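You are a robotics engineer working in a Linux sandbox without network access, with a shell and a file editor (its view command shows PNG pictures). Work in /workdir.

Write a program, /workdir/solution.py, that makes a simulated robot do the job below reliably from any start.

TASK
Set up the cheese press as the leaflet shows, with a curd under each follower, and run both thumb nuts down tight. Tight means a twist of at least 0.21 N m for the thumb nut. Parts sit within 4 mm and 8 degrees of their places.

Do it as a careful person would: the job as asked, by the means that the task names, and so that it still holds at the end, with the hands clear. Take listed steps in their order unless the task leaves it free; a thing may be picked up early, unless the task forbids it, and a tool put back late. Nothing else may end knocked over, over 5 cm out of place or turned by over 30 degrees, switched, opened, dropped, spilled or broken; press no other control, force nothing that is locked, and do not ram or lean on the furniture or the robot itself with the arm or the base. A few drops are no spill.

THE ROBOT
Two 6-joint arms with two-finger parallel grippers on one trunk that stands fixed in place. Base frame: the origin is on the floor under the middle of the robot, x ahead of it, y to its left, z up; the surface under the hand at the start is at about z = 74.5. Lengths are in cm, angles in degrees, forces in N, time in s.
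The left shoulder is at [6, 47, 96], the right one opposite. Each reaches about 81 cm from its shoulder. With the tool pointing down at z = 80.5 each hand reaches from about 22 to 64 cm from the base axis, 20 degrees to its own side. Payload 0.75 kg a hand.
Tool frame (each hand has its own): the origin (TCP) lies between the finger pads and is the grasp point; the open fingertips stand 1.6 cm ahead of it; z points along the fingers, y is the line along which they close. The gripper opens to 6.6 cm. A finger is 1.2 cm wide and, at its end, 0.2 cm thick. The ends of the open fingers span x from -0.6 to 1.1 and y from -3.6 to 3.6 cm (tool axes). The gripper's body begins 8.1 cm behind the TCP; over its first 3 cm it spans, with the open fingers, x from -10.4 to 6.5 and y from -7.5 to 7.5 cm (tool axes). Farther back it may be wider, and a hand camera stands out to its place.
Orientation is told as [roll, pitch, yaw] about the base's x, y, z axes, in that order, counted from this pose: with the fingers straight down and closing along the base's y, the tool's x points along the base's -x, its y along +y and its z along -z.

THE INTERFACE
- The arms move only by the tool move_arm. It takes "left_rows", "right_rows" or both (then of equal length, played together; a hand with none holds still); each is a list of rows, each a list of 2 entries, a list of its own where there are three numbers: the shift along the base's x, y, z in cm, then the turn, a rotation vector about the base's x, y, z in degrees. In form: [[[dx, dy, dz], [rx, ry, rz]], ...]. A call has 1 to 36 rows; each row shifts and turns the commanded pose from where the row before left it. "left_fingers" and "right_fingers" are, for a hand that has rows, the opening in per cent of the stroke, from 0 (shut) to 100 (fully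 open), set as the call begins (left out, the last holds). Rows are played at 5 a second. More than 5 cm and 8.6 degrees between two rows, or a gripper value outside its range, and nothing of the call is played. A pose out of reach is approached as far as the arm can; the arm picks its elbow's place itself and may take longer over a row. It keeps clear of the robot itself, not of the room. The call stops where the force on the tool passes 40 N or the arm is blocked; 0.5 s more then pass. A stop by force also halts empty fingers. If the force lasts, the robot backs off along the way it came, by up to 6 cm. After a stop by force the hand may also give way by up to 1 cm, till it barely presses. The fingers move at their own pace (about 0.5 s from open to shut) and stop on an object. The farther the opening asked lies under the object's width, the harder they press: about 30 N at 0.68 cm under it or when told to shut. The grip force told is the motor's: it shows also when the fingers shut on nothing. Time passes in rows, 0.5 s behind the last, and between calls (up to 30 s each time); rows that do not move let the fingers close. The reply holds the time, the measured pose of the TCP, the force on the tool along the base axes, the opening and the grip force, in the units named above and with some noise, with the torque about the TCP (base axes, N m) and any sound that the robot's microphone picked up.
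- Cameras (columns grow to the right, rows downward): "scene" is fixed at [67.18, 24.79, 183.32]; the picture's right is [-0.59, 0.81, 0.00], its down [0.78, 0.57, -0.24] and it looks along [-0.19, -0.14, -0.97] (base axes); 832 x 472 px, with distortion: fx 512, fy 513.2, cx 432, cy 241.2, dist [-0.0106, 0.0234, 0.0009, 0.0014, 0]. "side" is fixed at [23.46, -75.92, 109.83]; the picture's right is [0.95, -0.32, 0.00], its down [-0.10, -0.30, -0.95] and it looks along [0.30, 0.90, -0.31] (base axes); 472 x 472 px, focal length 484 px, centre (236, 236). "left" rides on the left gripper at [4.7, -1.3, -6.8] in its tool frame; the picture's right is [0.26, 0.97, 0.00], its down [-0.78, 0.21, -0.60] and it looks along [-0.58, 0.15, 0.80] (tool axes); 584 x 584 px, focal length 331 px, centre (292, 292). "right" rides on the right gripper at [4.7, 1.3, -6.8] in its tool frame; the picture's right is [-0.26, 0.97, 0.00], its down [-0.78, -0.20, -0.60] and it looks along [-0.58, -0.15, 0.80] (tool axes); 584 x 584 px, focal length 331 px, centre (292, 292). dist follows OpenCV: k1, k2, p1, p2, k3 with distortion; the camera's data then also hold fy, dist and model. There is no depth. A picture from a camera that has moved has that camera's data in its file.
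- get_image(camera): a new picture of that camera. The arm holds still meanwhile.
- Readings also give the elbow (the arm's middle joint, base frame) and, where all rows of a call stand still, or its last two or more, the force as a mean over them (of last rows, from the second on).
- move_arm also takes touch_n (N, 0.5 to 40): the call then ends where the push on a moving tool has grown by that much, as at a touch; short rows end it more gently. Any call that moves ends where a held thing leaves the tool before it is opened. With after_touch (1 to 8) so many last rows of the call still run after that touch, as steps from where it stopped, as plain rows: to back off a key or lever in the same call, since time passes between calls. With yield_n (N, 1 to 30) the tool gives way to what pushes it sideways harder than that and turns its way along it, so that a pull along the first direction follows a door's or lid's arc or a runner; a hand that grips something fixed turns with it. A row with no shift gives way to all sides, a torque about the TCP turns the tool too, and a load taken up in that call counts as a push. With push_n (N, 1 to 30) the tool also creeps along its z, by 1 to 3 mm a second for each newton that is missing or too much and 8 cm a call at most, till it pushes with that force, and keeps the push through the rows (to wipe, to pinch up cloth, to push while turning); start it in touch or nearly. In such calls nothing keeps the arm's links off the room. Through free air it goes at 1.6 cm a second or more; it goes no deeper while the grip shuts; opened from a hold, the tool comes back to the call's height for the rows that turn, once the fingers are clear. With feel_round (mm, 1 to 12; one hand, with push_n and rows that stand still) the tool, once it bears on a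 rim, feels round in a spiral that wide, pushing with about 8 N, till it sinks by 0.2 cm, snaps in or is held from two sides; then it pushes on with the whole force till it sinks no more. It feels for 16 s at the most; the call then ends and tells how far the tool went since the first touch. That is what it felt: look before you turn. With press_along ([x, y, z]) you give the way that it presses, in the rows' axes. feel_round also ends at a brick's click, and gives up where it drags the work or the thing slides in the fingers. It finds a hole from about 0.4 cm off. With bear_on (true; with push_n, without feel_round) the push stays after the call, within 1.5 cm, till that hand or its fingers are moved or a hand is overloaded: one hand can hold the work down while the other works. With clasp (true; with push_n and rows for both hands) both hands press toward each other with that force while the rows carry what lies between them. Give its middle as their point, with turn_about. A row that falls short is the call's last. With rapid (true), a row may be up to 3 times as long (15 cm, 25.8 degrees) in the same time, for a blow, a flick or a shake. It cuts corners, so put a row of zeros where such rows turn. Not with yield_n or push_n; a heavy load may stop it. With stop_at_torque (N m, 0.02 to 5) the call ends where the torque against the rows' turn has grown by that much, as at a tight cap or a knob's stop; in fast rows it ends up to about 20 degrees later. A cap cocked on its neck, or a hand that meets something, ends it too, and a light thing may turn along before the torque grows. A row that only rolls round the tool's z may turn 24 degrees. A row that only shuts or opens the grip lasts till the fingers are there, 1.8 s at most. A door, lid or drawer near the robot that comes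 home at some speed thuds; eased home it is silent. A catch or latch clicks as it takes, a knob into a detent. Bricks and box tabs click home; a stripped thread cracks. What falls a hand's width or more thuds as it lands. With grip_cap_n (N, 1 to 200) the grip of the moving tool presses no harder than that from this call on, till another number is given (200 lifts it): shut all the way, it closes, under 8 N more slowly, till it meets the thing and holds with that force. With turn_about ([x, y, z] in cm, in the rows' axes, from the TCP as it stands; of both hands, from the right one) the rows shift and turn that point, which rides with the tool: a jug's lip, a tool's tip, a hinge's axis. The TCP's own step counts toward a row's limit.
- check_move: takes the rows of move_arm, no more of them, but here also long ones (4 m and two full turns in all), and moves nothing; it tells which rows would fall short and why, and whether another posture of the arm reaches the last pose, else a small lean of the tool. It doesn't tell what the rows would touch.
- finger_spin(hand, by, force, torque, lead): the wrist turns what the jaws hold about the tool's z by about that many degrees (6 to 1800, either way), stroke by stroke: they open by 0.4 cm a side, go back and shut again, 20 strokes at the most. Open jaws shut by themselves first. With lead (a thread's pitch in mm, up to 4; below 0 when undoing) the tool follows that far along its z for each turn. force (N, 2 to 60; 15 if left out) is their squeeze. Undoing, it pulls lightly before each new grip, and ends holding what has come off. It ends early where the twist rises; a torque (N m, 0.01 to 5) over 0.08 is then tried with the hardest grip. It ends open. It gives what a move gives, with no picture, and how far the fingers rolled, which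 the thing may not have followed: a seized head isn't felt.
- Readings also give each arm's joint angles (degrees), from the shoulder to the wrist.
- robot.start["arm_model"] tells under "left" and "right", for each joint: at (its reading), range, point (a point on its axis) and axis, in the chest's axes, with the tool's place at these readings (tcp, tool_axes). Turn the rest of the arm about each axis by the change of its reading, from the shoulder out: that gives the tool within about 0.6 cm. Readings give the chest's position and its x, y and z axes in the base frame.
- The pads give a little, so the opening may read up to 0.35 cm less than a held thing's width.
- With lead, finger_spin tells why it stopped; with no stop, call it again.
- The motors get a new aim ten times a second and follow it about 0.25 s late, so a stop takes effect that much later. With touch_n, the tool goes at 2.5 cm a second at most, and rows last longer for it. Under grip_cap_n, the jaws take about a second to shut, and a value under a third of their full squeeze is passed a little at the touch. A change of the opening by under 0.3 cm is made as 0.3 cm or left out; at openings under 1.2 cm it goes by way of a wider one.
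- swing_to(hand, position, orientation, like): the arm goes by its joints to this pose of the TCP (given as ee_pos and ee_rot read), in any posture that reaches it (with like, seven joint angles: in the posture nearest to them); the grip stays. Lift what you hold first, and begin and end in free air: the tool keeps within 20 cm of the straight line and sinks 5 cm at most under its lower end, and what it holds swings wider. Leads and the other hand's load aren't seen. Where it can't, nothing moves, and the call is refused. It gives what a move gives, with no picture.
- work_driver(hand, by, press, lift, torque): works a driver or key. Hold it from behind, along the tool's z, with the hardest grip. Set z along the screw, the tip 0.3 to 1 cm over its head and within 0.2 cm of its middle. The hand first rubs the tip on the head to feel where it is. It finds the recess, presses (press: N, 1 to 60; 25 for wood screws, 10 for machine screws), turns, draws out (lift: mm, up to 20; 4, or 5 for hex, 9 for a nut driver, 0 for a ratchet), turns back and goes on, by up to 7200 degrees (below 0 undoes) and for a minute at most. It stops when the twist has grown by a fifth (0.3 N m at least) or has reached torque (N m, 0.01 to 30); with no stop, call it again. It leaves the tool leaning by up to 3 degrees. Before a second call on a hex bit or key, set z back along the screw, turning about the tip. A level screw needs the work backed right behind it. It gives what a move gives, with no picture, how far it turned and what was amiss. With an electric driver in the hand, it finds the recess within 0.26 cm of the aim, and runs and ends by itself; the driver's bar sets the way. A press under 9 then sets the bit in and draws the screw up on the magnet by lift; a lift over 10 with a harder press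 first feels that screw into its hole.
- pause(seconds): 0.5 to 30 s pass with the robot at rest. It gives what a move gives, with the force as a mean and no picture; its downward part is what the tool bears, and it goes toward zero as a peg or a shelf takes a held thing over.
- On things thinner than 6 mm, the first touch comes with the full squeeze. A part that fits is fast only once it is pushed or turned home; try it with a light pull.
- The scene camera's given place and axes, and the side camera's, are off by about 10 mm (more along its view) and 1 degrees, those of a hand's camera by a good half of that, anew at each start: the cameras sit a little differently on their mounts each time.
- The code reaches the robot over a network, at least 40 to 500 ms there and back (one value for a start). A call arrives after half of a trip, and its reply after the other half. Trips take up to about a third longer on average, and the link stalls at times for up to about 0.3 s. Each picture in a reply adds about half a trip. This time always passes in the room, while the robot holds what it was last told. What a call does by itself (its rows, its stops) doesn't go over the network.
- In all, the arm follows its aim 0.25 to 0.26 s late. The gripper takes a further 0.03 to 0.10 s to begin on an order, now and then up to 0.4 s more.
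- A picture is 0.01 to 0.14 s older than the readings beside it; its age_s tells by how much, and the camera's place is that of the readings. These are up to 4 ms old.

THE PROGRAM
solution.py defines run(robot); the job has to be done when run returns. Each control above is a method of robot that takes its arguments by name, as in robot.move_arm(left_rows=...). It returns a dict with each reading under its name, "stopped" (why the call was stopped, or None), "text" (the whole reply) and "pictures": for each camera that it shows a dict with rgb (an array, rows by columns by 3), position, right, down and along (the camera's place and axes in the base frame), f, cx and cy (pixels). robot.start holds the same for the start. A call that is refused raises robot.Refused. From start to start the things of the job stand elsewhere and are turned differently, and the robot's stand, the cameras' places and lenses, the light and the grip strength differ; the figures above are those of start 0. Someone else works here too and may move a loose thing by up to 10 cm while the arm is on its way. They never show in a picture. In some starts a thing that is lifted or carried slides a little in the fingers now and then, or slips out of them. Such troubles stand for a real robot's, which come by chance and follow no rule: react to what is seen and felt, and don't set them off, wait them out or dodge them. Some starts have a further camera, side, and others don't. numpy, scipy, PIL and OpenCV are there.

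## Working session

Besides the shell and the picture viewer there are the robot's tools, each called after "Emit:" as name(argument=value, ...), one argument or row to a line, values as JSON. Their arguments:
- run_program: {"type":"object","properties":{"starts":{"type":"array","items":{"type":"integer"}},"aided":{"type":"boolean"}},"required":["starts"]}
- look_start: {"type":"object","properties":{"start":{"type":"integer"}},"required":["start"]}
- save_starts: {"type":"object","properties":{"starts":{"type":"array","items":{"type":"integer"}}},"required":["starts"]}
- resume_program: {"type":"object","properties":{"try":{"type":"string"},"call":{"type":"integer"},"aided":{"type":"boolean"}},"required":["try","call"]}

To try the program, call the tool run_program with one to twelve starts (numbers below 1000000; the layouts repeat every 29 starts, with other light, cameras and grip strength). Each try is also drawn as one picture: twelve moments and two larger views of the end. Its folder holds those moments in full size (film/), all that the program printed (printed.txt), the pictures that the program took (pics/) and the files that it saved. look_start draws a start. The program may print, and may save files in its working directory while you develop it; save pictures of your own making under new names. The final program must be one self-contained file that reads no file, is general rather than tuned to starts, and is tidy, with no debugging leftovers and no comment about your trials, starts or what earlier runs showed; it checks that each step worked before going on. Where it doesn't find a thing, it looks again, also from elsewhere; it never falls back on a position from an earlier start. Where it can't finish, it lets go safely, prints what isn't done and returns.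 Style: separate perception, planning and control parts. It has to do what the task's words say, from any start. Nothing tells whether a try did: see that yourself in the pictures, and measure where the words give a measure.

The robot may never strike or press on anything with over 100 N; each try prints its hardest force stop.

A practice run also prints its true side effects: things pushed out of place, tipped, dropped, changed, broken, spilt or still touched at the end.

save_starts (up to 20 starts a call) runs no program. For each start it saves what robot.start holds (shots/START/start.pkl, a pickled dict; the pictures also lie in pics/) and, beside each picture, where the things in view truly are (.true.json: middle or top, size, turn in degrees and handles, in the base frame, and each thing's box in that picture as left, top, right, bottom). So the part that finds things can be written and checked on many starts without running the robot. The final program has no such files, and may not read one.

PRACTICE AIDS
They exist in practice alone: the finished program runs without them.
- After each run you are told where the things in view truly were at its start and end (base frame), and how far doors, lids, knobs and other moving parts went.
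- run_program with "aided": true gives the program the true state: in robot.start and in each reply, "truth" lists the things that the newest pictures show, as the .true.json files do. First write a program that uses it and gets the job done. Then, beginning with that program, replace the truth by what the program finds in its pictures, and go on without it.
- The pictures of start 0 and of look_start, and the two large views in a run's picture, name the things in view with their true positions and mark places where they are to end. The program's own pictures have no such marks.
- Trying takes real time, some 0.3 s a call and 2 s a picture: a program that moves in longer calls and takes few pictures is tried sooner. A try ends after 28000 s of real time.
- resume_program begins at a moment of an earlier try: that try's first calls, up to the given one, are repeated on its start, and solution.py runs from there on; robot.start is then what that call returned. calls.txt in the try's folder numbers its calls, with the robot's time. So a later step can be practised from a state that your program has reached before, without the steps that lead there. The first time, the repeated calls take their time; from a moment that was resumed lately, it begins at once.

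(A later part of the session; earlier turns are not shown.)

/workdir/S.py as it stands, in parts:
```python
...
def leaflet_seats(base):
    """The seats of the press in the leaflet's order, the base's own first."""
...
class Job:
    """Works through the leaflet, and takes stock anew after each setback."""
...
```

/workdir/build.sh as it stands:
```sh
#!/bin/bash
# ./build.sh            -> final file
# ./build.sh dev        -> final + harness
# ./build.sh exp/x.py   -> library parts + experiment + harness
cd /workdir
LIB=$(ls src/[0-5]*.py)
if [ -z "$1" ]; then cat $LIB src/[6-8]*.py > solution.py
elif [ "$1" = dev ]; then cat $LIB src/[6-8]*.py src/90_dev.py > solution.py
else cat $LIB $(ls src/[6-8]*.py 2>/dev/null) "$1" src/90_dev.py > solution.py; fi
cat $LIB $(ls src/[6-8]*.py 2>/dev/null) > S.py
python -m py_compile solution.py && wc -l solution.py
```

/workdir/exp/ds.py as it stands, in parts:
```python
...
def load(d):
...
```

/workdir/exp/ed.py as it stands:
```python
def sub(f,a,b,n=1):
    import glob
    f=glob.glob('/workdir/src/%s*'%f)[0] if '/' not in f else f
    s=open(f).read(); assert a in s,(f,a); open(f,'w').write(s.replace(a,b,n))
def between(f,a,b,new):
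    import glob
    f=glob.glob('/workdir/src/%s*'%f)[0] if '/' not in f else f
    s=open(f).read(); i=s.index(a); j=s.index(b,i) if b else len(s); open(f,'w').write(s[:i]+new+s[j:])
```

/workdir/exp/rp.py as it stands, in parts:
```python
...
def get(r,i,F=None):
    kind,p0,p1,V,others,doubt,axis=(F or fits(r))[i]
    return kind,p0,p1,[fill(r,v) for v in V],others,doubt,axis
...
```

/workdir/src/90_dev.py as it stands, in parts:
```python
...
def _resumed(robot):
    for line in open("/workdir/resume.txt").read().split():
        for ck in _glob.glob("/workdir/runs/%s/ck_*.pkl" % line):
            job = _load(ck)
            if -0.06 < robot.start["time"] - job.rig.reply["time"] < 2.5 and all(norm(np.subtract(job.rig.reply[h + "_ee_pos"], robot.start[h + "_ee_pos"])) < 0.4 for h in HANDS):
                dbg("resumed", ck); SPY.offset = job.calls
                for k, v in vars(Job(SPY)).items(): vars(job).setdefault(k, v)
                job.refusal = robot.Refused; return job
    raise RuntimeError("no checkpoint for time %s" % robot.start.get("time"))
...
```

```bash
cd /workdir; cat src/50_control.py src/20_calibration.py
```

```text
# ======================================================================================
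# CONTROL: the arms, and the skills made of their moves
# ======================================================================================

class Arm:
    """One arm: what it reads, where it truly is, and the commands that its friction asks for."""

    STICTION = vec(0.2, 0.95, 0.5, 0.5, 0.3, 0.25)
    SHOULDER, ROLL_END = np.eye(6)[1], 160

    def __init__(self, hand, start):
        self.hand = hand
        self.kinematics = Kinematics((6, 47 if hand == "left" else -47, 96))
        self.load = self.hold = None
        self.read(start)
        self.command = self.kinematics.pose(self.told)
        self.eye = HandEye(self.kinematics, self.command.inverse() @ told_camera(start["pictures"][hand]))
        self.lead_up, self.lead_down = self.STICTION.copy(), -self.STICTION

    def read(self, reply):
        R = Rotation.from_euler("xyz", reply[self.hand + "_ee_rot"], degrees=True).as_matrix()
        self.opening = reply[self.hand + "_width"]
        self.stand_at(self.kinematics.joints(Pose(reply[self.hand + "_ee_pos"], R @ Hand.DOWN)))

    def stand_at(self, told):
        self.told = told
        if self.load:
            self.load.pose = self.tool @ self.hold.inverse()

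    @property
    def tool(self):
        return self.eye.tool(self.told)

    def commands(self, path):
        """Commands for a path of joint readings, in which each joint that moves is led by its friction.

        Returns the poses, the joint angles of the last one, and a pose in which the arm then rests.
        """
        lead = np.clip(self.kinematics.joints(self.command) - self.told, *self.resting_leads())
        poses = []
        for before, q in zip([self.told] + path, path):
            lead = np.where(q - before > 0.01, self.lead_up, np.where(q - before < -0.01, self.lead_down, lead))
            poses.append(self.kinematics.pose(q + lead))
        return poses, q + lead, self.kinematics.pose(q + np.clip(lead, *self.resting_leads()))

    def resting_leads(self):
        """The leads between which the joints stay where they are."""
        middle, half = (self.lead_up + self.lead_down) / 2, np.abs(self.lead_up - self.lead_down) / 2
        return middle - 0.25 * half, middle + 0.25 * half

    def rows(self, poses):
        rows = []
        for pose in poses:
            shift, turn = pose.p - self.command.p, rotation_vector(pose.R @ self.command.R.T)
            parts = int(max(norm(shift) / 4.9, norm(turn) / 8.4)) + 1
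            rows += [[(shift / parts).tolist(), (turn / parts).tolist()]] * parts
            self.command = pose
        return rows

    def learn_friction(self, before, way, aim):
        """Takes the lag that a free move has left behind its aim as the lead of the next."""
        lag = aim - self.told
        moved = (self.told - before) * np.sign(way) > 0.1
        up, down = way > 0.01, way < -0.01
        change = np.where(moved & up, lag - self.lead_up, 0) + np.where(moved & down, lag - self.lead_down, 0)
        self.lead_up += change * np.where(up, 0.7, 0.5)
        self.lead_down += change * np.where(down, 0.7, 0.5)
        self.lead_up = np.where(~moved & (way > 0.08), np.maximum(self.lead_up, lag - 0.02), self.lead_up)
        self.lead_down = np.where(~moved & (way < -0.08), np.minimum(self.lead_down, lag + 0.02), self.lead_down)

    def line(self, goal, step=2.5):
        """Joint readings along a straight way that starts and ends gently."""
        return [self.eye.told_joints(self.tool.toward(goal, share)) for share in eased(span(self.tool, goal) / step)]

    def through(self, stations, step):
        """Joint readings along a route, slowing down at each of its stations."""
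        return [a + share * (b - a) for a, b in zip(stations, stations[1:])
                for share in eased(max(span(self.eye.tool(a), self.eye.tool(b)), np.abs(b - a).max() / 2.2) / step)]

    def miss(self, q, goal, points):
        """How far points of the tool and its attitude are off at q. Up and down count less."""
        tool = self.eye.tool(q)
        sinking = unit(self.eye.tool(q + self.SHOULDER)(points) - tool(points))
        off = tool(points) - goal(points)
        off -= 0.7 * sinking * np.sum(off * sinking, axis=1, keepdims=True)
        return np.r_[off.ravel() / len(points) ** 0.5, 0.025 * rotation_vector(tool.R @ goal.R.T)]

    def nudge(self, goal, points):
        """The step toward a near goal that promises most, given that each joint that moves lands a little off."""
        now = self.miss(self.told, goal, points)
        slopes = np.array([(self.miss(self.told + 0.1 * e, goal, points) - now) / 0.1 for e in np.eye(6)]).T
        options = []
        for chosen in itertools.product((0, 1), repeat=6):
            J = slopes * chosen
            step = -np.linalg.solve(J.T @ J + 1e-4 * np.eye(6), J.T @ now)
            options.append((np.sum((now + J @ step) ** 2) + np.sum((0.11 * J) ** 2) + 2e-4 * sum(chosen), step))
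        return min(options, key=lambda option: option[0])[1]


def eased(length):
    """Shares of a way, length steps long at full speed, that starts and ends gently."""
    shares = np.linspace(0, 1, int(1.25 * length) + 3)[1:]
    return 0.5 * shares + 0.5 * shares ** 2 * (3 - 2 * shares)


class Rig:
    """Both arms and the calls to the robot."""

    STILL = [[0, 0, 0], [0, 0, 0]]

    def __init__(self, robot):
        self.robot, self.reply = robot, robot.start
        self.arms = [Arm(hand, robot.start) for hand in HANDS]
        self.eyes = [arm.eye for arm in self.arms]

    def call(self, name, **arguments):
        self.reply = getattr(self.robot, name)(**arguments)
        for arm in self.arms:
            arm.read(self.reply)
        return self.reply

    def play(self, paths, free=True, **options):
        """Moves arms along paths of joint readings; free says that they end touching nothing."""
        before, aims, rows = {arm: arm.told for arm in paths}, {}, {}
        for arm, path in paths.items():
            poses, aims[arm], resting = arm.commands(path)
            rows[arm] = arm.rows(poses + poses[-1:] * 2 + [resting])
        length = max(len(own) for own in rows.values())
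        for first in range(0, length, 36):
            part = {arm.hand + "_rows": (own + [self.STILL] * (length - len(own)))[first:first + 36] for arm, own in rows.items()}
            stopped = self.call("move_arm", **part, **options)["stopped"]
            if stopped:
                self.anchor(*paths)
                raise Setback(f"a move was {stopped}")
        for arm, path in paths.items() if free else ():
            if np.abs(path[-1] - arm.told).max() > 6:
                self.anchor(arm)
                raise Setback(f"the {arm.hand} arm has not got where it was sent")
            last_leg = path[-1] - ([before[arm]] + path)[max(0, len(path) - 4)]
            arm.learn_friction(before[arm], np.where(last_leg * (path[-1] - before[arm]) > 0, last_leg, 0), aims[arm])

    def anchor(self, *arms):
        """Names the commanded pose outright, as rows only tell its changes and a stop loses track of it."""
        for arm in arms:
            arm.command = arm.kinematics.pose(arm.told + np.mean(arm.resting_leads(), axis=0))
            angles = Rotation.from_matrix(arm.command.R @ Hand.DOWN).as_euler("xyz", degrees=True)
            try:
                self.call("swing_to", hand=arm.hand, position=arm.command.p.tolist(), orientation=angles.tolist(),
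                          like=self.reply[arm.hand + "_joint angles"])
            except self.robot.Refused:
                arm.command = arm.kinematics.pose(arm.told)

    def roll(self, arm, by, opening, force=200, **options):
        """Sets the fingers, then turns the hand about its axis. Returns the twist against the turn."""
        count, axis = int(abs(by) / 23.5) + 1, arm.command.axis
        rows = [self.STILL] + [[[0, 0, 0], (axis * by / count).tolist()]] * count
        arm.command = arm.command.turned(axis * by)
        self.call("move_arm", **{arm.hand + "_rows": rows, arm.hand + "_fingers": 100 * opening / Hand.OPEN}, grip_cap_n=force, **options)
        return -np.sign(by) * (axis @ self.reply[arm.hand + "_moment"])

    def move(self, arm, goal, step=2.0, **options):
        self.play({arm: arm.line(goal, step)}, **options)

    def settle(self, arm, goal, points, tolerance):
        """Nudges an arm until points of its tool are where they would be at the goal."""
        for _ in range(6):
            step = arm.nudge(goal, points)
            if norm(arm.miss(arm.told, goal, points)[:-3]) < tolerance or not step.any():
                break
            self.play({arm: [arm.told + step]})

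    def fingers(self, arms, opening, force=200):
        """Sets the opening of the hands; 0 shuts them with that force."""
        arguments = {arm.hand + "_rows": [self.STILL] for arm in arms}
        arguments.update({arm.hand + "_fingers": float(min(100 * opening / Hand.OPEN, 100)) for arm in arms})
        self.call("move_arm", **arguments, grip_cap_n=force)

    def look(self, arm):
        view = View(self.robot.get_image(camera=arm.hand)["pictures"][arm.hand], arm.eye, arm.opening)
        arm.stand_at(view.joints)
        return view


# ======================================================================================
# PERCEPTION
# ======================================================================================

def told_camera(picture):
    """The pose of a picture's camera as the robot tells it."""
    axes = np.array([picture["right"], picture["down"], picture["along"]], float).T
    return Pose(picture["position"], Rotation.from_matrix(axes).as_matrix())


class View:
    """A hand camera's picture. The camera's axes are x right, y down, z along."""

    def __init__(self, picture, eye, opening):
        self.rgb = np.asarray(picture["rgb"])
        self.f = vec(picture["f"], picture.get("fy", picture["f"]))
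        self.centre = vec(picture["cx"], picture["cy"]) - 0.5
        self.size = vec(self.rgb.shape[1], self.rgb.shape[0])
        self.lens = np.c_[np.diag([*self.f, 0])[:, :2], [*self.centre, 1]]
        if np.any(picture.get("dist", 0)):
            self.rgb = cv2.undistort(self.rgb, self.lens, np.asarray(picture["dist"], float))
        self.eye, self.opening = eye, opening
        self.joints = eye.kinematics.joints(told_camera(picture) @ eye.told_mount.inverse())
        self.locate()

    def locate(self):
        """Works out where the tool and the camera truly were."""
        self.tool = self.eye.tool(self.joints)
        self.camera = self.tool @ self.eye.mount
        return self.camera

    def project(self, points):
        """Pixels of points; those behind the camera land far outside the picture."""
        local = self.camera.local(points)
        return local[..., :2] / np.maximum(local[..., 2:], 1e-3) * self.f + self.centre

    def inside(self, pixels, margin=0.0):
        return np.all((pixels >= margin) & (pixels <= self.size - 1 - margin), axis=-1)

    def behind_fingers(self, points):
        return Hand.hides(self.tool.local(self.camera.p), self.tool.local(points), self.opening)

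    def shows(self, points):
        return self.inside(self.project(points), 4) & ~self.behind_fingers(points)

    def flatten(self, image, corner, cell, size):
        """An image of this view laid on the level plane through corner; rows are y, columns x."""
        to_pixels = self.lens @ self.camera.R.T @ np.c_[cell * X, cell * Y, corner - self.camera.p]
        flat = cv2.warpPerspective(image, to_pixels, size, flags=cv2.INTER_LINEAR | cv2.WARP_INVERSE_MAP)
        flat[to_pixels[2, 0] * np.arange(size[0]) + to_pixels[2, 1] * np.arange(size[1])[:, None] < -to_pixels[2, 2]] = 0
        return flat


class HandEye:
    """How one arm's true joints, camera mount and stand differ from what its motors tell."""

    SPREAD = vec(2, 1, 1, 5, 3, 3, 0.6, 0.6, 0.8, 0.6, 0.6, 0.6, 0.1, 0.1, 0.1)

    def __init__(self, kinematics, told_mount):
        self.kinematics, self.told_mount = kinematics, told_mount
        self.errors = np.zeros(len(self.SPREAD))
        self.stand = Pose()

    def joint_error(self, q):
        """Offsets of the joints, and the sag of three of them under the arm's weight."""
        upper = np.sin(np.radians(q[1] + Kinematics.UPPER_BEND))
        fore, hand = np.sin(np.radians(q[1] + q[2])), np.sin(np.radians(q[1] + q[2] + q[4]))
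        sag = self.errors[12:] * vec(upper + 0.5 * fore, fore + 0.3 * hand, hand)
        return self.errors[:6] + vec(0, sag[0], sag[1], 0, sag[2], 0)

    def tool(self, told_joints):
        return self.stand @ self.kinematics.pose(told_joints + self.joint_error(told_joints))

    def told_joints(self, tool):
        """The joint readings at which the tool truly has this pose."""
        q = self.kinematics.joints(self.stand.inverse() @ tool)
        return q - self.joint_error(q - self.errors[:6])

    @property
    def mount(self):
        """The camera's true pose in the tool frame."""
        return Pose(self.told_mount.p + self.errors[6:9], rotation(self.errors[9:12]) @ self.told_mount.R)


def table_features(view, scale=10, extent=42):
    """Texture points of a view laid flat on the table: rays (camera axes) and descriptors."""
    corner = vec(*(view.camera.p + 0.4 * extent * view.camera.axis)[:2] - extent, TABLE_Z)
    flat = view.flatten(view.rgb, corner, 1 / scale, (2 * extent * scale,) * 2)
    lit = cv2.erode((cv2.blur(flat.max(2), (7, 7)) > 45).astype(np.uint8), np.ones((13, 13)))
    sift, grey = cv2.SIFT_create(2000, contrastThreshold=0.01), cv2.cvtColor(flat, cv2.COLOR_RGB2GRAY)
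    keys = list({key.pt: key for key in sift.detect(grey, lit) if key.size < 14}.values())
    for key in keys:
        key.angle = 0
    keys, found = sift.compute(grey, keys)
    if not keys:
        return np.zeros((0, 3)), np.zeros((0, 128), np.float32)
    places = corner + np.c_[(np.array([key.pt for key in keys]) - 0.25) / scale, np.zeros(len(keys))]
    return unit(view.camera.local(places)), unit(np.sqrt(found))


def match_pair(a, b, cameras, doubt):
    """Indices of the texture points that two views share, if the cameras are off by doubt at most."""
    (rays_a, looks_a), (rays_b, looks_b) = a, b
    world = [rays @ camera.R.T for rays, camera in zip((rays_a, rays_b), cameras)]
    places = [camera.p + w * (TABLE_Z + 0.5 - camera.p[2]) / w[:, 2:] for w, camera in zip(world, cameras)]
    i, j = np.nonzero(cdist(*places) < doubt + 2)
    apart = np.abs(unit(np.cross(world[0][i], world[1][j])) @ (cameras[0].p - cameras[1].p))
    i, j = i[apart < doubt], j[apart < doubt]
    if len(i) < 30:
        return i[:0], j[:0]
    likeness = np.zeros((len(rays_a), len(rays_b)), np.float32)
    likeness[i, j] = (looks_a @ looks_b.T)[i, j]
    rows, best = np.arange(len(rays_a)), likeness.argmax(1)
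    top, mutual = likeness[rows, best], likeness.argmax(0)[best] == rows
    likeness[rows, best] = 0
    i = np.flatnonzero(mutual & (top > 0.9) & (1 - top < 0.62 * (1 - likeness.max(1))))
    j = best[i]
    if len(i) >= 10:
        flat = [rays[:, :2] / rays[:, 2:] for rays in (rays_a[i], rays_b[j])]
        agree = cv2.findEssentialMat(*flat, np.eye(3), cv2.RANSAC, 0.999, 0.003)[1]
        if agree is not None and agree.sum() >= max(10, 0.4 * len(i)):
            return i[agree[:, 0] > 0], j[agree[:, 0] > 0]
    return i[:0], j[:0]


def match_views(features, cameras, doubts):
    """Tracks of texture points over the views: for each ray its view, its track, its direction."""
    first = np.cumsum([0] + [len(rays) for rays, _ in features])
    links = [np.zeros((2, 0), int)]
    for a, b in itertools.combinations(range(len(features)), 2):
        if doubts[a, b] > 0:
            links.append(np.array(match_pair(features[a], features[b], (cameras[a], cameras[b]), doubts[a, b])) + first[[a, b], None])
    links = np.hstack(links)
    track_of = connected_components(coo_matrix((np.ones(links.shape[1]), links), (first[-1],) * 2), directed=False)[1]
    view_of = np.repeat(np.arange(len(features)), np.diff(first))
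    seen = np.bincount(track_of)
    seen_apart = np.bincount(np.unique(np.c_[track_of, view_of], axis=0)[:, 0])
    keep = (seen[track_of] >= 2) & (seen == seen_apart)[track_of]
    return view_of[keep], np.unique(track_of[keep], return_inverse=True)[1], np.vstack([rays for rays, _ in features])[keep]


def triangulate(origins, rays, track_of):
    """The point nearest to each track's rays, and how well the rays' spread fixes it."""
    across = np.eye(3) - rays[:, :, None] * rays[:, None, :]
    A, b = np.zeros((track_of.max() + 1, 3, 3)), np.zeros((track_of.max() + 1, 3))
    np.add.at(A, track_of, across)
    np.add.at(b, track_of, np.einsum("nij,nj->ni", across, origins))
    return np.linalg.solve(A + 1e-9 * np.eye(3), b[..., None])[..., 0], A


def levelling(points):
    """The small motion that lays the table's texture points at the table's height."""
    points = points[np.abs(points[:, 2] - TABLE_Z) < 2]
    lifts, best = np.arange(-1, 1, 0.02), (-np.inf, Pose())
    for roll, pitch in itertools.product(np.arange(-0.6, 0.61, 0.05), repeat=2):
        tilt = Pose().turned([roll, pitch, 0], vec(45, 0, TABLE_Z))
        height = tilt(points)[:, 2] + lifts[:, None] - TABLE_Z
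        on_table, on_boards = (np.exp(-((height - z) / 0.13) ** 2).sum(1) for z in (0, BOARD.shape.height))
        score = on_table + 0.7 * on_boards - (height < -0.3).sum(1) - 20 * (roll ** 2 + pitch ** 2)
        if score.max() > best[0]:
            best = score.max(), tilt.shifted(Z * lifts[score.argmax()])
    return best[1]


def adjust(eyes, views, tracks, first_scale):
    """Sets the eyes' errors so that the rays of each track meet.

    Returns each ray's miss in pixels and the points that are well fixed.
    """
    view_of, track_of, rays = tracks
    spread = np.tile(HandEye.SPREAD, len(eyes))

    def misses(errors):
        for eye, own in zip(eyes, errors.reshape(len(eyes), -1)):
            eye.errors = own.copy()
        cameras = [view.locate() for view in views]
        origins = np.array([c.p for c in cameras])[view_of]
        world = np.einsum("nij,nj->ni", np.array([c.R for c in cameras])[view_of], rays)
        points, firmness = triangulate(origins, world, track_of)
        return (unit(points[track_of] - origins) - world) * views[0].f[0], points, firmness

    def residuals(errors, trust):
        return np.r_[(misses(errors)[0] * trust[track_of, None]).ravel(), 1.5 * errors / spread]

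    errors = np.concatenate([eye.errors for eye in eyes])
    for scale in np.r_[np.geomspace(first_scale, 0.6, 8), 0.6]:
        miss, points, firmness = misses(errors)
        worst = np.zeros(len(points))
        np.maximum.at(worst, track_of, norm(miss))
        trust = (np.linalg.eigvalsh(firmness)[:, 0] > 0.02) / (1 + (worst / scale) ** 2)
        now = residuals(errors, trust)
        slopes = np.array([(residuals(errors + 0.01 * e, trust) - now) / 0.01 for e in np.eye(len(errors))])
        errors = errors - np.linalg.solve(slopes @ slopes.T, slopes @ now)
    miss, points, _ = misses(errors)
    return norm(miss), points[trust > 0.2]


def calibrate(views):
    """Finds the errors of the views' HandEyes: the rays to each texture point meet, the table is level.

    Returns how many sound points the cameras share, or 0 if the rays do not meet.
    """
    eyes = list(dict.fromkeys(view.eye for view in views))
    owner = np.array([eyes.index(view.eye) for view in views])
    same, features = owner[:, None] == owner, [table_features(view) for view in views]
    for within, across, scale in ((7, 0, 15), (0.3, 6, 25), (0.25, 0.25, 2)):
        tracks = match_views(features, [view.camera for view in views], np.where(same, within, across))
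        if len(tracks[0]) < 200:
            return 0
        miss, points = adjust(eyes, views, tracks, scale)
    stand = levelling(points) @ eyes[0].stand
    for eye in eyes:
        eye.stand = stand
    for view in views:
        view.locate()
    sound = [set(tracks[1][(owner[tracks[0]] == k) & (miss < 1)]) for k in range(len(eyes))]
    return len(set.intersection(*sound)) if np.median(miss) < 0.8 else 0
```

```bash
cd /workdir; cat resume.txt; ls runs; ls runs/022_start0; cat exp/rp.py; nproc; free -m
```

```text
022_start0
003_start5
004_start0
005_start0
006_start0
006_start1
006_start19
007_start1
008_start1
009_start1
010_start0
011_start0
011_start1
011_start10
011_start12
011_start13
011_start14
011_start16
011_start2
011_start23
011_start27
011_start4
011_start9
012_start0
012_start16
013_start0
014_start0
015_start0
016_start0
017_start0
018_start0
019_start0
020_start0
021_start0
022_start0
023_start0
024_start0
025_start0
calls.txt
ck_324.pkl
ck_349.pkl
ck_370.pkl
dev.txt
film
film.png
fits.pkl
log.pkl
pics
plays.pkl
printed.txt
solution.py
from ds import *
import S,glob
def _reg():
    reg={k:v for k,v in vars(S).items() if isinstance(v,(Kind,type)) and not k.startswith('_')}
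    reg.update({k+'.shape':v.shape for k,v in reg.items() if isinstance(v,Kind)}); reg['SPY']=reg['REFUSED']=None
    return reg
def unp(f):
    reg=_reg()
    class U(pickle.Unpickler):
        def persistent_load(s,k): return reg[k]
    return U(open(f,'rb')).load()
def rdir(r): return glob.glob('/workdir/runs/%s*'%r)[0] if not r.startswith('/') else r
_order={}
def fill(r,v):
    if v.rgb is None:
        d=rdir(r)
        if d not in _order:
            log=pickle.load(open(d+'/log.pkl','rb'))[1]; idx=[i+1 for i,c in enumerate(log) if c[0]=='get_image']
            files=[f for f in sorted(glob.glob(d+'/pics/*.png'),key=lambda f:int(f.split('/')[-1].split('_')[0])) if not f.split('/')[-1].startswith('000')]
            _order[d]=dict(zip(idx,files[-len(idx):]))
        v.rgb=cv2.imread(_order[d][v.index])[...,::-1].copy()
    return v
def fits(r): return unp(rdir(r)+'/fits.pkl')
def get(r,i,F=None):
    kind,p0,p1,V,others,doubt,axis=(F or fits(r))[i]
    return kind,p0,p1,[fill(r,v) for v in V],others,doubt,axis
def full(v,things,others=(),scale=1.0):
    im=cv2.resize(v.rgb,None,fx=scale,fy=scale,interpolation=cv2.INTER_CUBIC)
    for t,c in zip(things,((255,0,0),(0,255,0),(0,128,255))):
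        for q in (v.project(t.pose(visible_edges(v,t,others)[0]))+.5)*scale-.5: cv2.circle(im,(int(q[0]*16),int(q[1]*16)),14,c,-1,cv2.LINE_AA,4)
    return im[::-1,::-1].copy()
if __name__=='__main__':
    r=sys.argv[1]; F=fits(r); ims=[]
    for a in sys.argv[2:]:
        kind,p0,p1,V,others,doubt,axis=get(r,int(a.strip('f')),F); v=V[-1]
        if a.endswith('f') or kind.shape.radius>8: im=full(v,[Thing(kind,p1),Thing(kind,p0)],others,.85)
        else:
            pts=[v.project(p(visible_edges(v,Thing(kind,p),others)[0])) for p in (p1,p0)]
            im=crop(v,p1(kind.shape.middle),kind.shape.radius*1.5,496,np.vstack(pts),[(255,0,0)]*len(pts[0])+[(0,255,0)]*len(pts[1]))
        cv2.putText(im,'%s %s'%(a,kind.name),(5,20),0,.6,(255,255,0),2); ims.append(im)
    sheet(ims,3)
2
               total        used        free      shared  buff/cache   available
Mem:            3984         335        3613          13         258        3649
Swap:              0           0           0
```

```bash
cd /workdir; export OMP_NUM_THREADS=1; PYTHONPATH=exp python - <<'E'
from ed import *
sub('90','for k, v in vars(Job(SPY)).items(): vars(job).setdefault(k, v)','''for k, v in dict(steps=0, tries=0, turned=[], laps=1).items(): vars(job).setdefault(k, v)
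                if job.worker:
                    old = job.worker.seats; job.worker.seats = leaflet_seats(old[0].part)
                    for a, b in zip(old, job.worker.seats): b.part = a.part''')
E
./build.sh dev
```

```text
2142 solution.py
```

Emit:
resume_program(
  try="022_start0",
  call=349,
  aided=true,
)

```text
start 0: the program ran to its end; ended at 1205 s after 235 calls; force stops 0; side effects: none; picture: runs/026_start0/film.png
truly, at the start (base frame, cm): cheese press base middle [44.9, 11.2, 83.3], turned 101.0 degrees; whey pan middle [66.7, 45.7, 76.3], turned 103.0 degrees; cheese mold middle [47.8, 52.1, 78.5], turned -107.0 degrees; cheese curd middle [54.2, -10.2, 77.5], turned -85.0 degrees; follower middle [36.8, -17.6, 77.3], turned 173.0 degrees; cheese mold middle [60.1, 28.6, 78.5], turned -52.0 degrees; cheese curd middle [55.0, -19.2, 77.5], turned -85.0 degrees; follower middle [41.3, -8.2, 77.7], turned -61.0 degrees; press bar middle [63.2, -17.9, 77.1], turned -85.0 degrees; press spring middle [48.5, 31.5, 77.0], turned 86.0 degrees; press spring middle [42.7, 27.6, 77.0], turned -178.0 degrees; thumb nut middle [57.5, -26.4, 76.3], turned 131.0 degrees; thumb nut middle [41.6, -28.9, 76.3], turned 155.0 degrees; second cheese press parts board middle [53.0, -18.8, 75.4], turned -85.0 degrees
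truly, at the end (base frame, cm): cheese press base middle [29.8, -0.4, 83.3], turned 87.0 degrees; whey pan middle [29.7, -0.3, 77.8], turned -93.0 degrees; cheese mold middle [30.0, 3.4, 80.4], turned 54.0 degrees; follower middle [29.5, -3.9, 84.0], turned -45.0 degrees; cheese mold middle [29.5, -4.0, 80.4], turned -35.0 degrees; follower middle [29.9, 3.3, 84.0], turned -79.0 degrees; press bar middle [29.8, -0.5, 87.1], turned -93.0 degrees; press spring middle [30.3, 9.2, 89.4], turned 40.0 degrees; press spring middle [29.2, -10.1, 89.4], turned -145.0 degrees; thumb nut middle [30.3, 9.3, 91.7], turned -114.0 degrees; thumb nut middle [29.3, -10.1, 91.7], turned -125.0 degrees; first cheese press parts board middle [53.5, 39.0, 75.6], turned -90.0 degrees; second cheese press parts board middle [53.0, -18.8, 75.4], turned -85.0 degrees; cheese press leaflet middle [79.5, 10.0, 87.8], turned -90.0 degrees
Setback: the thumb nut is not between the fingers
AttributeError: 'NoneType' object has no attribute 'pose'
```

```bash
cd /workdir; cut -c1-200 runs/026_start0/dev.txt | grep -v "^    play" | head -230
```

```text
resumed /workdir/runs/022_start0/ck_349.pkl
checkpoint 349 time 714.7 cpu 1
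[1 723s] REACH right thumb nut lean 0 roll 0 p [0. 0. 2.] cost 0.0 tool tilt 1
    fit#0 thumb nut n1 sup 0.82 moved [0.   0.01 0.03] turned [ 0.   0.6 -0. ] tilt 1.8 at [ 40.67 -28.86  76.32]
    fit#1 thumb nut n2 sup 0.74 moved [0.   0.02 0.01] turned [ 0.1  0.2 -0.2] tilt 2.0 at [ 40.67 -28.83  76.32]
    settle right: 0 calls, miss 0.06 -> 0.06 off [ 0.03 -0.05 -0.01] rot [-0.1 -0.   0.2]
    width [(3.08, 30.3)]
    fit#2 thumb nut n1 sup 0.74 moved [-0.05  0.    0.04] turned [0.  0.2 0. ] tilt 2.5 at [ 40.42 -28.92  78.51]
[12 739s] PUT thumb nut lean 0 roll -0 p [-0.03 -0.01  1.92] to [28.38 -9.76 91.49]  cost 0.0
    fit#3 thumb nut n1 sup 0.43 moved [-0.   -0.   -0.01] turned [ 0.2  0.1 -0. ] tilt 0.3 at [28.16 -9.73 95.49]
    fit#4 base      n1 sup 0.67 moved [-0.01 -0.01  0.04] turned [-0.  -0.  -0.2] tilt 0.4 at [28.2  -0.02 83.24]
    fit#5 thumb nut n1 sup 0.42 moved [ 0.    0.   -0.01] turned [ 0.2  0.  -0. ] tilt 0.2 at [28.43 -9.72 93.53]
    fit#6 base      n2 sup 0.65 moved [-0.    0.    0.02] turned [-0.  0. -0.] tilt 0.4 at [28.2  -0.02 83.26]
    settle right: 6 calls, miss 0.12 -> 0.06 off [-0.05  0.04 -0.06] rot [ 0.3  0.9 -0.2]
    fit#7 thumb nut n1 sup 0.43 moved [ 0.    0.01 -0.  ] turned [ 0.2  0.  -0. ] tilt 0.3 at [28.21 -9.66 93.87]
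    fit#8 base      n2 sup 0.67 moved [ 0.   -0.01  0.01] turned [-0. -0. -0.] tilt 0.4 at [28.2  -0.03 83.27]
    settle right: 5 calls, miss 0.14 -> 0.03 off [0.01 0.02 0.1 ] rot [ 0.7  0.2 -0.2]
    roll 200.8 open 0.0 -> j6 158.9 twist 0.03 w 3.08 F [0.9, 0.8, -0.1]
    fit#9 base      n1 sup 0.74 moved [ 0.02 -0.11 -0.02] turned [-0.  -0.  -0.6] tilt 0.4 at [28.22 -0.14 83.25]
    fit#10 thumb nut n1 sup 0.68 moved [ 0.01 -0.01  0.02] turned [ 0.3 -0.3 -1.4] tilt 0.3 at [28.34 -9.79 92.38]
    PUT off [ 0.11 -0.1   0.04] tilt 0.3
checkpoint 387 time 783.6 cpu 5
[38 784s] REACH right thumb nut lean 30 roll 0 p [0.45 0.06 1.88] cost 1.0 tool tilt 28
    fit#11 thumb nut n1 sup 0.70 moved [ 0.09 -0.04  0.04] turned [ 0.1 -0.2 -0.1] tilt 1.9 at [ 56.72 -26.36  76.31]
    fit#12 thumb nut n2 sup 0.73 moved [-0.01  0.02  0.03] turned [ 0.1 -0.1  0. ] tilt 1.8 at [ 56.71 -26.35  76.34]
    settle right: 1 calls, miss 0.29 -> 0.12 off [ 0.15 -0.01  0.12] rot [-0.4 -1.  -0. ]
    width [(3.08, 29.8)]
    fit#13 thumb nut n1 sup 0.72 moved [0.11 0.   0.1 ] turned [ 0.  -0.2  0.1] tilt 2.1 at [ 56.8  -26.45  78.21]
[51 811s] PUT thumb nut lean 30 roll 0 p [0.44 0.04 1.72] to [40.   8.  74.5] RELAY cost 1.8
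    fit#14 thumb nut n1 sup 0.75 moved [0.1  0.23 0.03] turned [-0.7 -0.2 -0. ] tilt 0.7 at [40.1   8.23 75.33]
    PUT off [0.11 0.22 0.03] tilt 0.7
checkpoint 408 time 837.3 cpu 9
[60 846s] REACH left thumb nut lean 0 roll 0 p [0. 0. 2.] cost 0.3 tool tilt 1
    fit#15 thumb nut n1 sup 0.80 moved [-0.06 -0.02 -0.03] turned [1.  3.3 0.6] tilt 3.0 at [40.04  8.22 75.3 ]
    fit#16 thumb nut n2 sup 0.78 moved [-0.    0.01 -0.01] turned [-0.2  0.  -0.1] tilt 3.0 at [40.04  8.23 75.29]
    settle left: 1 calls, miss 0.20 -> 0.06 off [0.01 0.05 0.02] rot [ 0.  -0.1  0.2]
    width [(3.0, 30.0)]
    fit#17 thumb nut n1 sup 0.65 moved [ 0.02  0.02 -0.05] turned [-0.1 -0.2  0. ] tilt 2.8 at [40.05  7.98 77.15]
[72 864s] PUT thumb nut lean 0 roll 0 p [-0.02 -0.04  2.  ] to [28.12  9.51 91.66]  cost 0.0
    fit#18 thumb nut n1 sup 0.80 moved [ 0.02  0.   -0.04] turned [-0.9 -0.3 -0. ] tilt 1.0 at [28.05  9.62 96.14]
    fit#19 base      n1 sup 0.72 moved [ 0.04  0.04 -0.04] turned [-0.1  0.  -0.2] tilt 0.4 at [28.26 -0.1  83.21]
    fit#20 thumb nut n1 sup 0.81 moved [-0.  0. -0.] turned [0.  0.1 0. ] tilt 0.1 at [28.01  9.77 93.72]
    fit#21 base      n2 sup 0.74 moved [-0.   -0.   -0.03] turned [-0.  0.  0.] tilt 0.4 at [28.26 -0.1  83.18]
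    settle left: 6 calls, miss 0.16 -> 0.07 off [-0.03  0.04  0.12] rot [ 0.5  0.3 -0.3]
    roll 211.5 open 0.0 -> j6 159.2 twist 0.04 w 3.00 F [-0.9, 2.6, -1.0]
    fit#22 base      n1 sup 0.69 moved [ 0.02 -0.01 -0.04] turned [-0.  -0.  -0.1] tilt 0.4 at [28.28 -0.11 83.14]
    fit#23 thumb nut n1 sup 0.81 moved [-0.01  0.09 -0.04] turned [-5.2 -3.1  0.2] tilt 2.8 at [28.19  9.6  92.34]
    PUT off [ 0.03 -0.    0.01] tilt 2.8
checkpoint 438 time 893.2 cpu 14
[89 893s] TIGHTEN
[91 904s] REACH right thumb nut lean 0 roll 0 p [0.   0.   2.05] cost 0.1 tool tilt 0
    fit#24 thumb nut n1 sup 0.64 moved [-0.03 -0.04  0.04] turned [-0.6 -0.1 -1. ] tilt 0.6 at [28.34 -9.78 92.32]
    fit#25 thumb nut n2 sup 0.62 moved [0.02 0.01 0.06] turned [-0.1  0.1 -0.6] tilt 0.7 at [28.35 -9.77 92.38]
    settle right: 0 calls, miss 0.14 -> 0.14 off [-0.03  0.14 -0.05] rot [-0.2  0.1  0. ]
    roll -45.0 open 4.4 -> j6 -121.8 twist 0.01 w 4.41 F [3.7, 5.2, -0.3]
    roll 270.0 open 0.0 -> j6 146.6 twist 0.03 w 3.04 F [0.6, 1.9, 0.3]
    fit#26 thumb nut n1 sup 0.44 moved [-0.04 -0.1   0.08] turned [-0.1  0.1 -0.2] tilt 0.6 at [28.3  -9.88 92.37]
    roll -270.0 open 4.4 -> j6 -121.6 twist 0.05 w 4.45 F [2.0, 3.1, 1.5]
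    roll 270.0 open 0.0 -> j6 146.7 twist 0.05 w 3.04 F [-0.2, 0.5, 0.3]
    fit#27 thumb nut n1 sup 0.45 moved [ 0.06 -0.05  0.01] turned [-0.   0.1 -0.7] tilt 0.5 at [28.36 -9.94 92.28]
    roll -270.0 open 4.4 -> j6 -121.7 twist 0.03 w 4.45 F [2.4, 4.1, 1.9]
    roll 270.0 open 0.0 -> j6 146.5 twist 0.07 w 3.04 F [-1.1, -0.9, 0.8]
    fit#28 thumb nut n1 sup 0.49 moved [-0.09 -0.03 -0.  ] turned [-0.   0.  -0.4] tilt 0.6 at [28.28 -9.96 92.18]
    roll -270.0 open 4.4 -> j6 -121.7 twist 0.03 w 4.45 F [0.1, 1.7, 0.4]
    roll 270.0 open 0.0 -> j6 146.8 twist 0.04 w 3.04 F [0.3, 1.1, 0.2]
    fit#29 thumb nut n1 sup 0.45 moved [ 0.12 -0.01 -0.02] turned [-0.   0.1 -0.3] tilt 0.6 at [28.39 -9.96 92.07]
    roll -270.0 open 4.4 -> j6 -121.5 twist 0.02 w 4.45 F [1.4, 1.7, 0.0]
    roll 270.0 open 0.0 -> j6 146.3 twist 0.05 w 3.04 F [-1.2, -3.6, -0.5]
    fit#30 thumb nut n1 sup 0.46 moved [-0.06 -0.    0.01] turned [-0.   0.1 -1.3] tilt 0.5 at [28.32 -9.97 91.99]
    roll -270.0 open 4.4 -> j6 -121.6 twist 0.02 w 4.45 F [4.9, 7.3, 1.6]
    roll 270.0 open 0.0 -> j6 146.8 twist 0.05 w 3.04 F [1.3, 2.2, -0.7]
    fit#31 thumb nut n1 sup 0.47 moved [ 0.02 -0.02  0.01] turned [-0.   0.1 -1.7] tilt 0.5 at [ 28.35 -10.    91.91]
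    roll -270.0 open 4.4 -> j6 -122.1 twist 0.01 w 4.45 F [3.2, 5.8, 2.6]
    roll 270.0 open 0.0 -> j6 146.1 twist 0.01 w 3.04 F [1.7, 1.9, 1.7]
    fit#32 thumb nut n1 sup 0.50 moved [-0.03 -0.01  0.  ] turned [-0.1  0.  -1.4] tilt 0.5 at [ 28.33 -10.01  91.82]
    roll -270.0 open 4.4 -> j6 -122.0 twist -0.00 w 4.45 F [2.7, 4.4, 2.2]
  !call 130 move_arm t 1000.1 stopped: stopped in row 6 (right hand): the torque grew by the amount asked; the commanded pose is now the measured one {'stopped in row 6 (right hand)': 'the torque grew
    roll 270.0 open 0.0 -> j6 -43.6 twist -0.17 w 3.04 F [-0.1, 0.5, -0.1]
    fit#33 thumb nut n1 sup 0.48 moved [ 0.01 -0.08 -0.04] turned [-0.   0.  -2.9] tilt 0.5 at [ 28.33 -10.1   91.75]
    roll -3.0 open 4.4 -> j6 -46.8 twist 0.01 w 4.45 F [-2.0, -1.3, -1.6]
    roll 3.0 open 4.4 -> j6 -44.8 twist 0.02 w 4.45 F [-0.6, -1.2, -0.5]
    roll 2.0 open 0.0 -> j6 -43.9 twist 0.34 w 3.00 F [-0.2, -2.4, -0.3]
    fit#34 base      n1 sup 0.65 moved [ 0.06 -0.04 -0.01] turned [-0.  -0.  -0.5] tilt 0.4 at [28.31 -0.46 83.12]
    fit#35 thumb nut n1 sup 0.71 moved [-0.04 -0.01  0.04] turned [-0.1  0.1  0.1] tilt 0.5 at [ 28.26 -10.15  91.78]
    TIGHT 0.30 off [ 0.06 -0.05 -0.44]
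checkpoint 490 time 1012.6 cpu 17
[141 1013s] TIGHTEN
[142 1018s] REACH left thumb nut lean 0 roll 0 p [0.   0.   2.05] cost 0.0 tool tilt 0
    fit#36 thumb nut n1 sup 0.82 moved [0.25 0.07 0.03] turned [-0.5  0.6 -0.2] tilt 0.8 at [28.59  9.29 92.35]
    fit#37 thumb nut n2 sup 0.81 moved [-0.01 -0.    0.  ] turned [-0.5  0.5 -0.2] tilt 1.5 at [28.58  9.29 92.35]
    settle left: 1 calls, miss 0.17 -> 0.05 off [-0.03  0.04  0.04] rot [-0.1 -0.2 -0. ]
    roll -45.0 open 4.4 -> j6 -137.1 twist -0.06 w 4.41 F [3.0, -3.3, 0.3]
    roll 270.0 open 0.0 -> j6 131.2 twist 0.05 w 3.04 F [-3.6, 4.4, 0.1]
    fit#38 thumb nut n1 sup 0.70 moved [-0.06  0.04  0.05] turned [ 0.1 -0.   0.4] tilt 1.4 at [28.5   9.33 92.3 ]
    roll -270.0 open 4.4 -> j6 -137.4 twist 0.02 w 4.45 F [0.0, -1.6, 0.4]
    roll 270.0 open 0.0 -> j6 131.2 twist -0.00 w 3.04 F [1.4, -2.6, -0.3]
    fit#39 thumb nut n1 sup 0.78 moved [ 0.03  0.03 -0.01] turned [ 0.2 -1.1 -1.1] tilt 2.4 at [28.52  9.33 92.21]
    roll -270.0 open 4.4 -> j6 -137.4 twist 0.02 w 4.45 F [-2.2, 3.4, -1.8]
    roll 270.0 open 0.0 -> j6 131.6 twist 0.01 w 3.04 F [0.4, -2.0, -0.9]
    fit#40 thumb nut n1 sup 0.71 moved [-0.03 -0.   -0.03] turned [ 0.  -0.2 -0.9] tilt 2.4 at [28.54  9.31 92.08]
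    roll -270.0 open 4.4 -> j6 -137.5 twist 0.02 w 4.45 F [-3.9, 6.0, -2.5]
    roll 270.0 open 0.0 -> j6 130.8 twist 0.05 w 3.04 F [-1.7, 0.0, 3.2]
    fit#41 thumb nut n1 sup 0.78 moved [-0.1   0.05  0.02] turned [ 2.6 -4.1 -1.1] tilt 2.5 at [28.45  9.4  92.  ]
    roll -270.0 open 4.4 -> j6 -137.7 twist 0.00 w 4.45 F [-3.9, 6.7, -1.6]
    roll 270.0 open 0.0 -> j6 131.0 twist 0.01 w 3.04 F [3.3, -5.3, 3.5]
    fit#42 thumb nut n1 sup 0.70 moved [-0.08 -0.02 -0.03] turned [-0.1 -0.2 -0.1] tilt 2.4 at [28.43  9.38 91.88]
    roll -270.0 open 4.4 -> j6 -138.0 twist 0.03 w 4.45 F [0.8, -1.2, -0.6]
    roll 270.0 open 0.0 -> j6 131.0 twist 0.03 w 3.04 F [-3.1, 4.1, 0.2]
    fit#43 thumb nut n1 sup 0.63 moved [-0.03 -0.05 -0.02] turned [ 0.1 -0.2  0. ] tilt 2.2 at [28.41  9.38 91.77]
    roll -270.0 open 4.4 -> j6 -137.8 twist 0.05 w 4.45 F [-1.0, 0.0, -0.4]
    roll 270.0 open 0.0 -> j6 130.8 twist 0.02 w 3.04 F [2.0, -1.9, 2.8]
    fit#44 thumb nut n1 sup 0.70 moved [ 0.06 -0.01  0.02] turned [ 0.1  0.1 -0.5] tilt 2.1 at [28.42  9.37 91.7 ]
    roll -270.0 open 4.4 -> j6 -138.4 twist -0.03 w 4.45 F [-1.3, 2.2, -0.9]
  !call 189 move_arm t 1117.9 stopped: stopped in row 7 (left hand): the torque grew by the amount asked; the commanded pose is now the measured one {'stopped in row 7 (left hand)': 'the torque grew b
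    roll 270.0 open 0.0 -> j6 -58.2 twist -0.07 w 2.77 F [-2.4, 0.2, 0.4]
    fit#45 thumb nut n1 sup 0.11 moved [0. 0. 0.] turned [0. 0. 0.] tilt 2.1 at [28.46  9.37 91.67] FAILED
[192 1120s] SETBACK the thumb nut is not between the fingers
checkpoint 541 time 1119.8 cpu 19
    fit#46 base      n6 sup 0.64 moved [0.63 0.05 0.08] turned [-0.4  0.2 -2.5] tilt 0.2 at [28.81 -0.33 83.2 ]
    fit#47 whey pan  n5 sup 0.66 moved [ 0.02 -0.05 -0.07] turned [ 0.8 -0.4 -0. ] tilt 0.6 at [28.73 -0.28 77.76]
    fit#48 mold      n5 sup 0.70 moved [ 0.   -0.03 -0.12] turned [ 0.3 -0.2 -0. ] tilt 0.2 at [28.99  3.45 80.25]
    fit#49 mold      n5 sup 0.68 moved [-0.05  0.   -0.02] turned [0.7 0.1 0. ] tilt 0.6 at [28.53 -3.93 80.35]
    fit#50 curd      n5 sup 0.76 moved [-0.28  0.2  -0.01] turned [ 0.2  0.4 -0. ] tilt 0.6 at [28.55  3.68 79.82]
Traceback (most recent call last):
  File "solution.py", line 2137, in run
  File "solution.py", line 2133, in <lambda>
  File "solution.py", line 2012, in do
  File "solution.py", line 1966, in take_stock
  File "solution.py", line 1000, in review
  File "solution.py", line 1140, in holds
  File "solution.py", line 1135, in pose
AttributeError: 'NoneType' object has no attribute 'pose'
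real s 653 cpu 29 sim 1204.5 pics 64
```

```bash
cd /workdir; export OMP_NUM_THREADS=1; sed -n 995,1002p runs/026_start0/solution.py; python exp/rp.py 026 44 45 45f 48 49 50; grep -n "189\|190\|191\|188" runs/026_start0/calls.txt | head; python - <<'E'
import pickle
log=pickle.load(open('runs/026_start0/log.pkl','rb'))[1]
for i in range(185,193):
    n,k,o=log[i]; print(i+1,n,{a:(b if not a.endswith('rows') else len(b)) for a,b in k.items()}, o.get('left_width'), o.get('left_moment'), o.get('left_joint angles'), o.get('left_ee_pos'))
E
```

```text
    seated = [seat.part for seat in seats]
    for thing in [thing for thing in scene.things if thing.kind in KINDS[3:] and thing not in seated]:
        if not confirm(thing, views, scene.things, SURE):
            scene.things.remove(thing)
    for seat in seats[1:]:
        if seat.part and confirm(seat.part, views, scene.things, SURE) and not seat.holds(seat.part):
            seat.part = None
    for kind in scene.lacks():
82:82 189.9 s move_arm
83:83 191.4 s move_arm
188:188 406.6 s move_arm
189:189 408.5 s move_arm
190:190 410.8 s move_arm
191:191 412.7 s move_arm
575:575 1188.2 s get_image
576:576 1191.8 s move_arm
186 move_arm {'left_rows': 4} 4.45 [-0.15, -0.01, 0.05] [58.2, 19.3, 0.0, 88.7, 2.6, 68.9, -131.2] [29.07, 8.17, 93.15]
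187 move_arm {'left_rows': 4} 4.45 [-0.2, -0.07, 0.08] [58.1, 19.5, 0.0, 88.7, 2.9, 69.3, -131.4] [28.99, 8.29, 93.0]
188 move_arm {'left_rows': 13, 'left_fingers': 66.66666666666669, 'grip_cap_n': 200} 4.45 [0.07, 0.06, 0.02] [58.2, 19.5, 0.0, 88.6, 2.7, 69.3, 138.4] [28.97, 8.25, 93.02]
189 move_arm {'left_rows': 13, 'left_fingers': 0.0, 'grip_cap_n': 15, 'stop_at_torque': 0.1} 2.77 [0.14, 0.05, -0.07] [58.3, 19.5, 0.0, 88.5, 3.1, 69.7, 58.2] [28.77, 8.24, 93.03]
190 move_arm {'left_rows': 1, 'left_fingers': 66.66666666666669, 'grip_cap_n': 200} 4.41 [0.12, 0.12, -0.02] [58.3, 19.5, 0.0, 88.5, 3.1, 69.5, 58.8] [28.82, 8.18, 93.03]
191 swing_to {'hand': 'left', 'position': [29.101682829812777, 7.943247959873675, 94.23711942953784], 'orientation': [-5.146748109916226, 0.12382623587408918, 1.8835353614715968], 'like': [58.3, 19.5, 0.0, 88.5, 3.1, 69.5, 58.8]} 4.41 [0.16, 0.18, -0.03] [58.3, 19.5, 0.0, 88.5, 3.0, 69.2, 59.1] [28.86, 8.1, 93.06]
192 get_image {'camera': 'left'} None None None None
193 move_arm {'left_rows': 1, 'left_fingers': 78.93939393939394, 'grip_cap_n': 200} 5.19 [-0.19, -0.04, 0.02] [58.3, 19.5, 0.0, 88.5, 3.0, 69.2, 59.1] [28.87, 8.1, 93.07]
```

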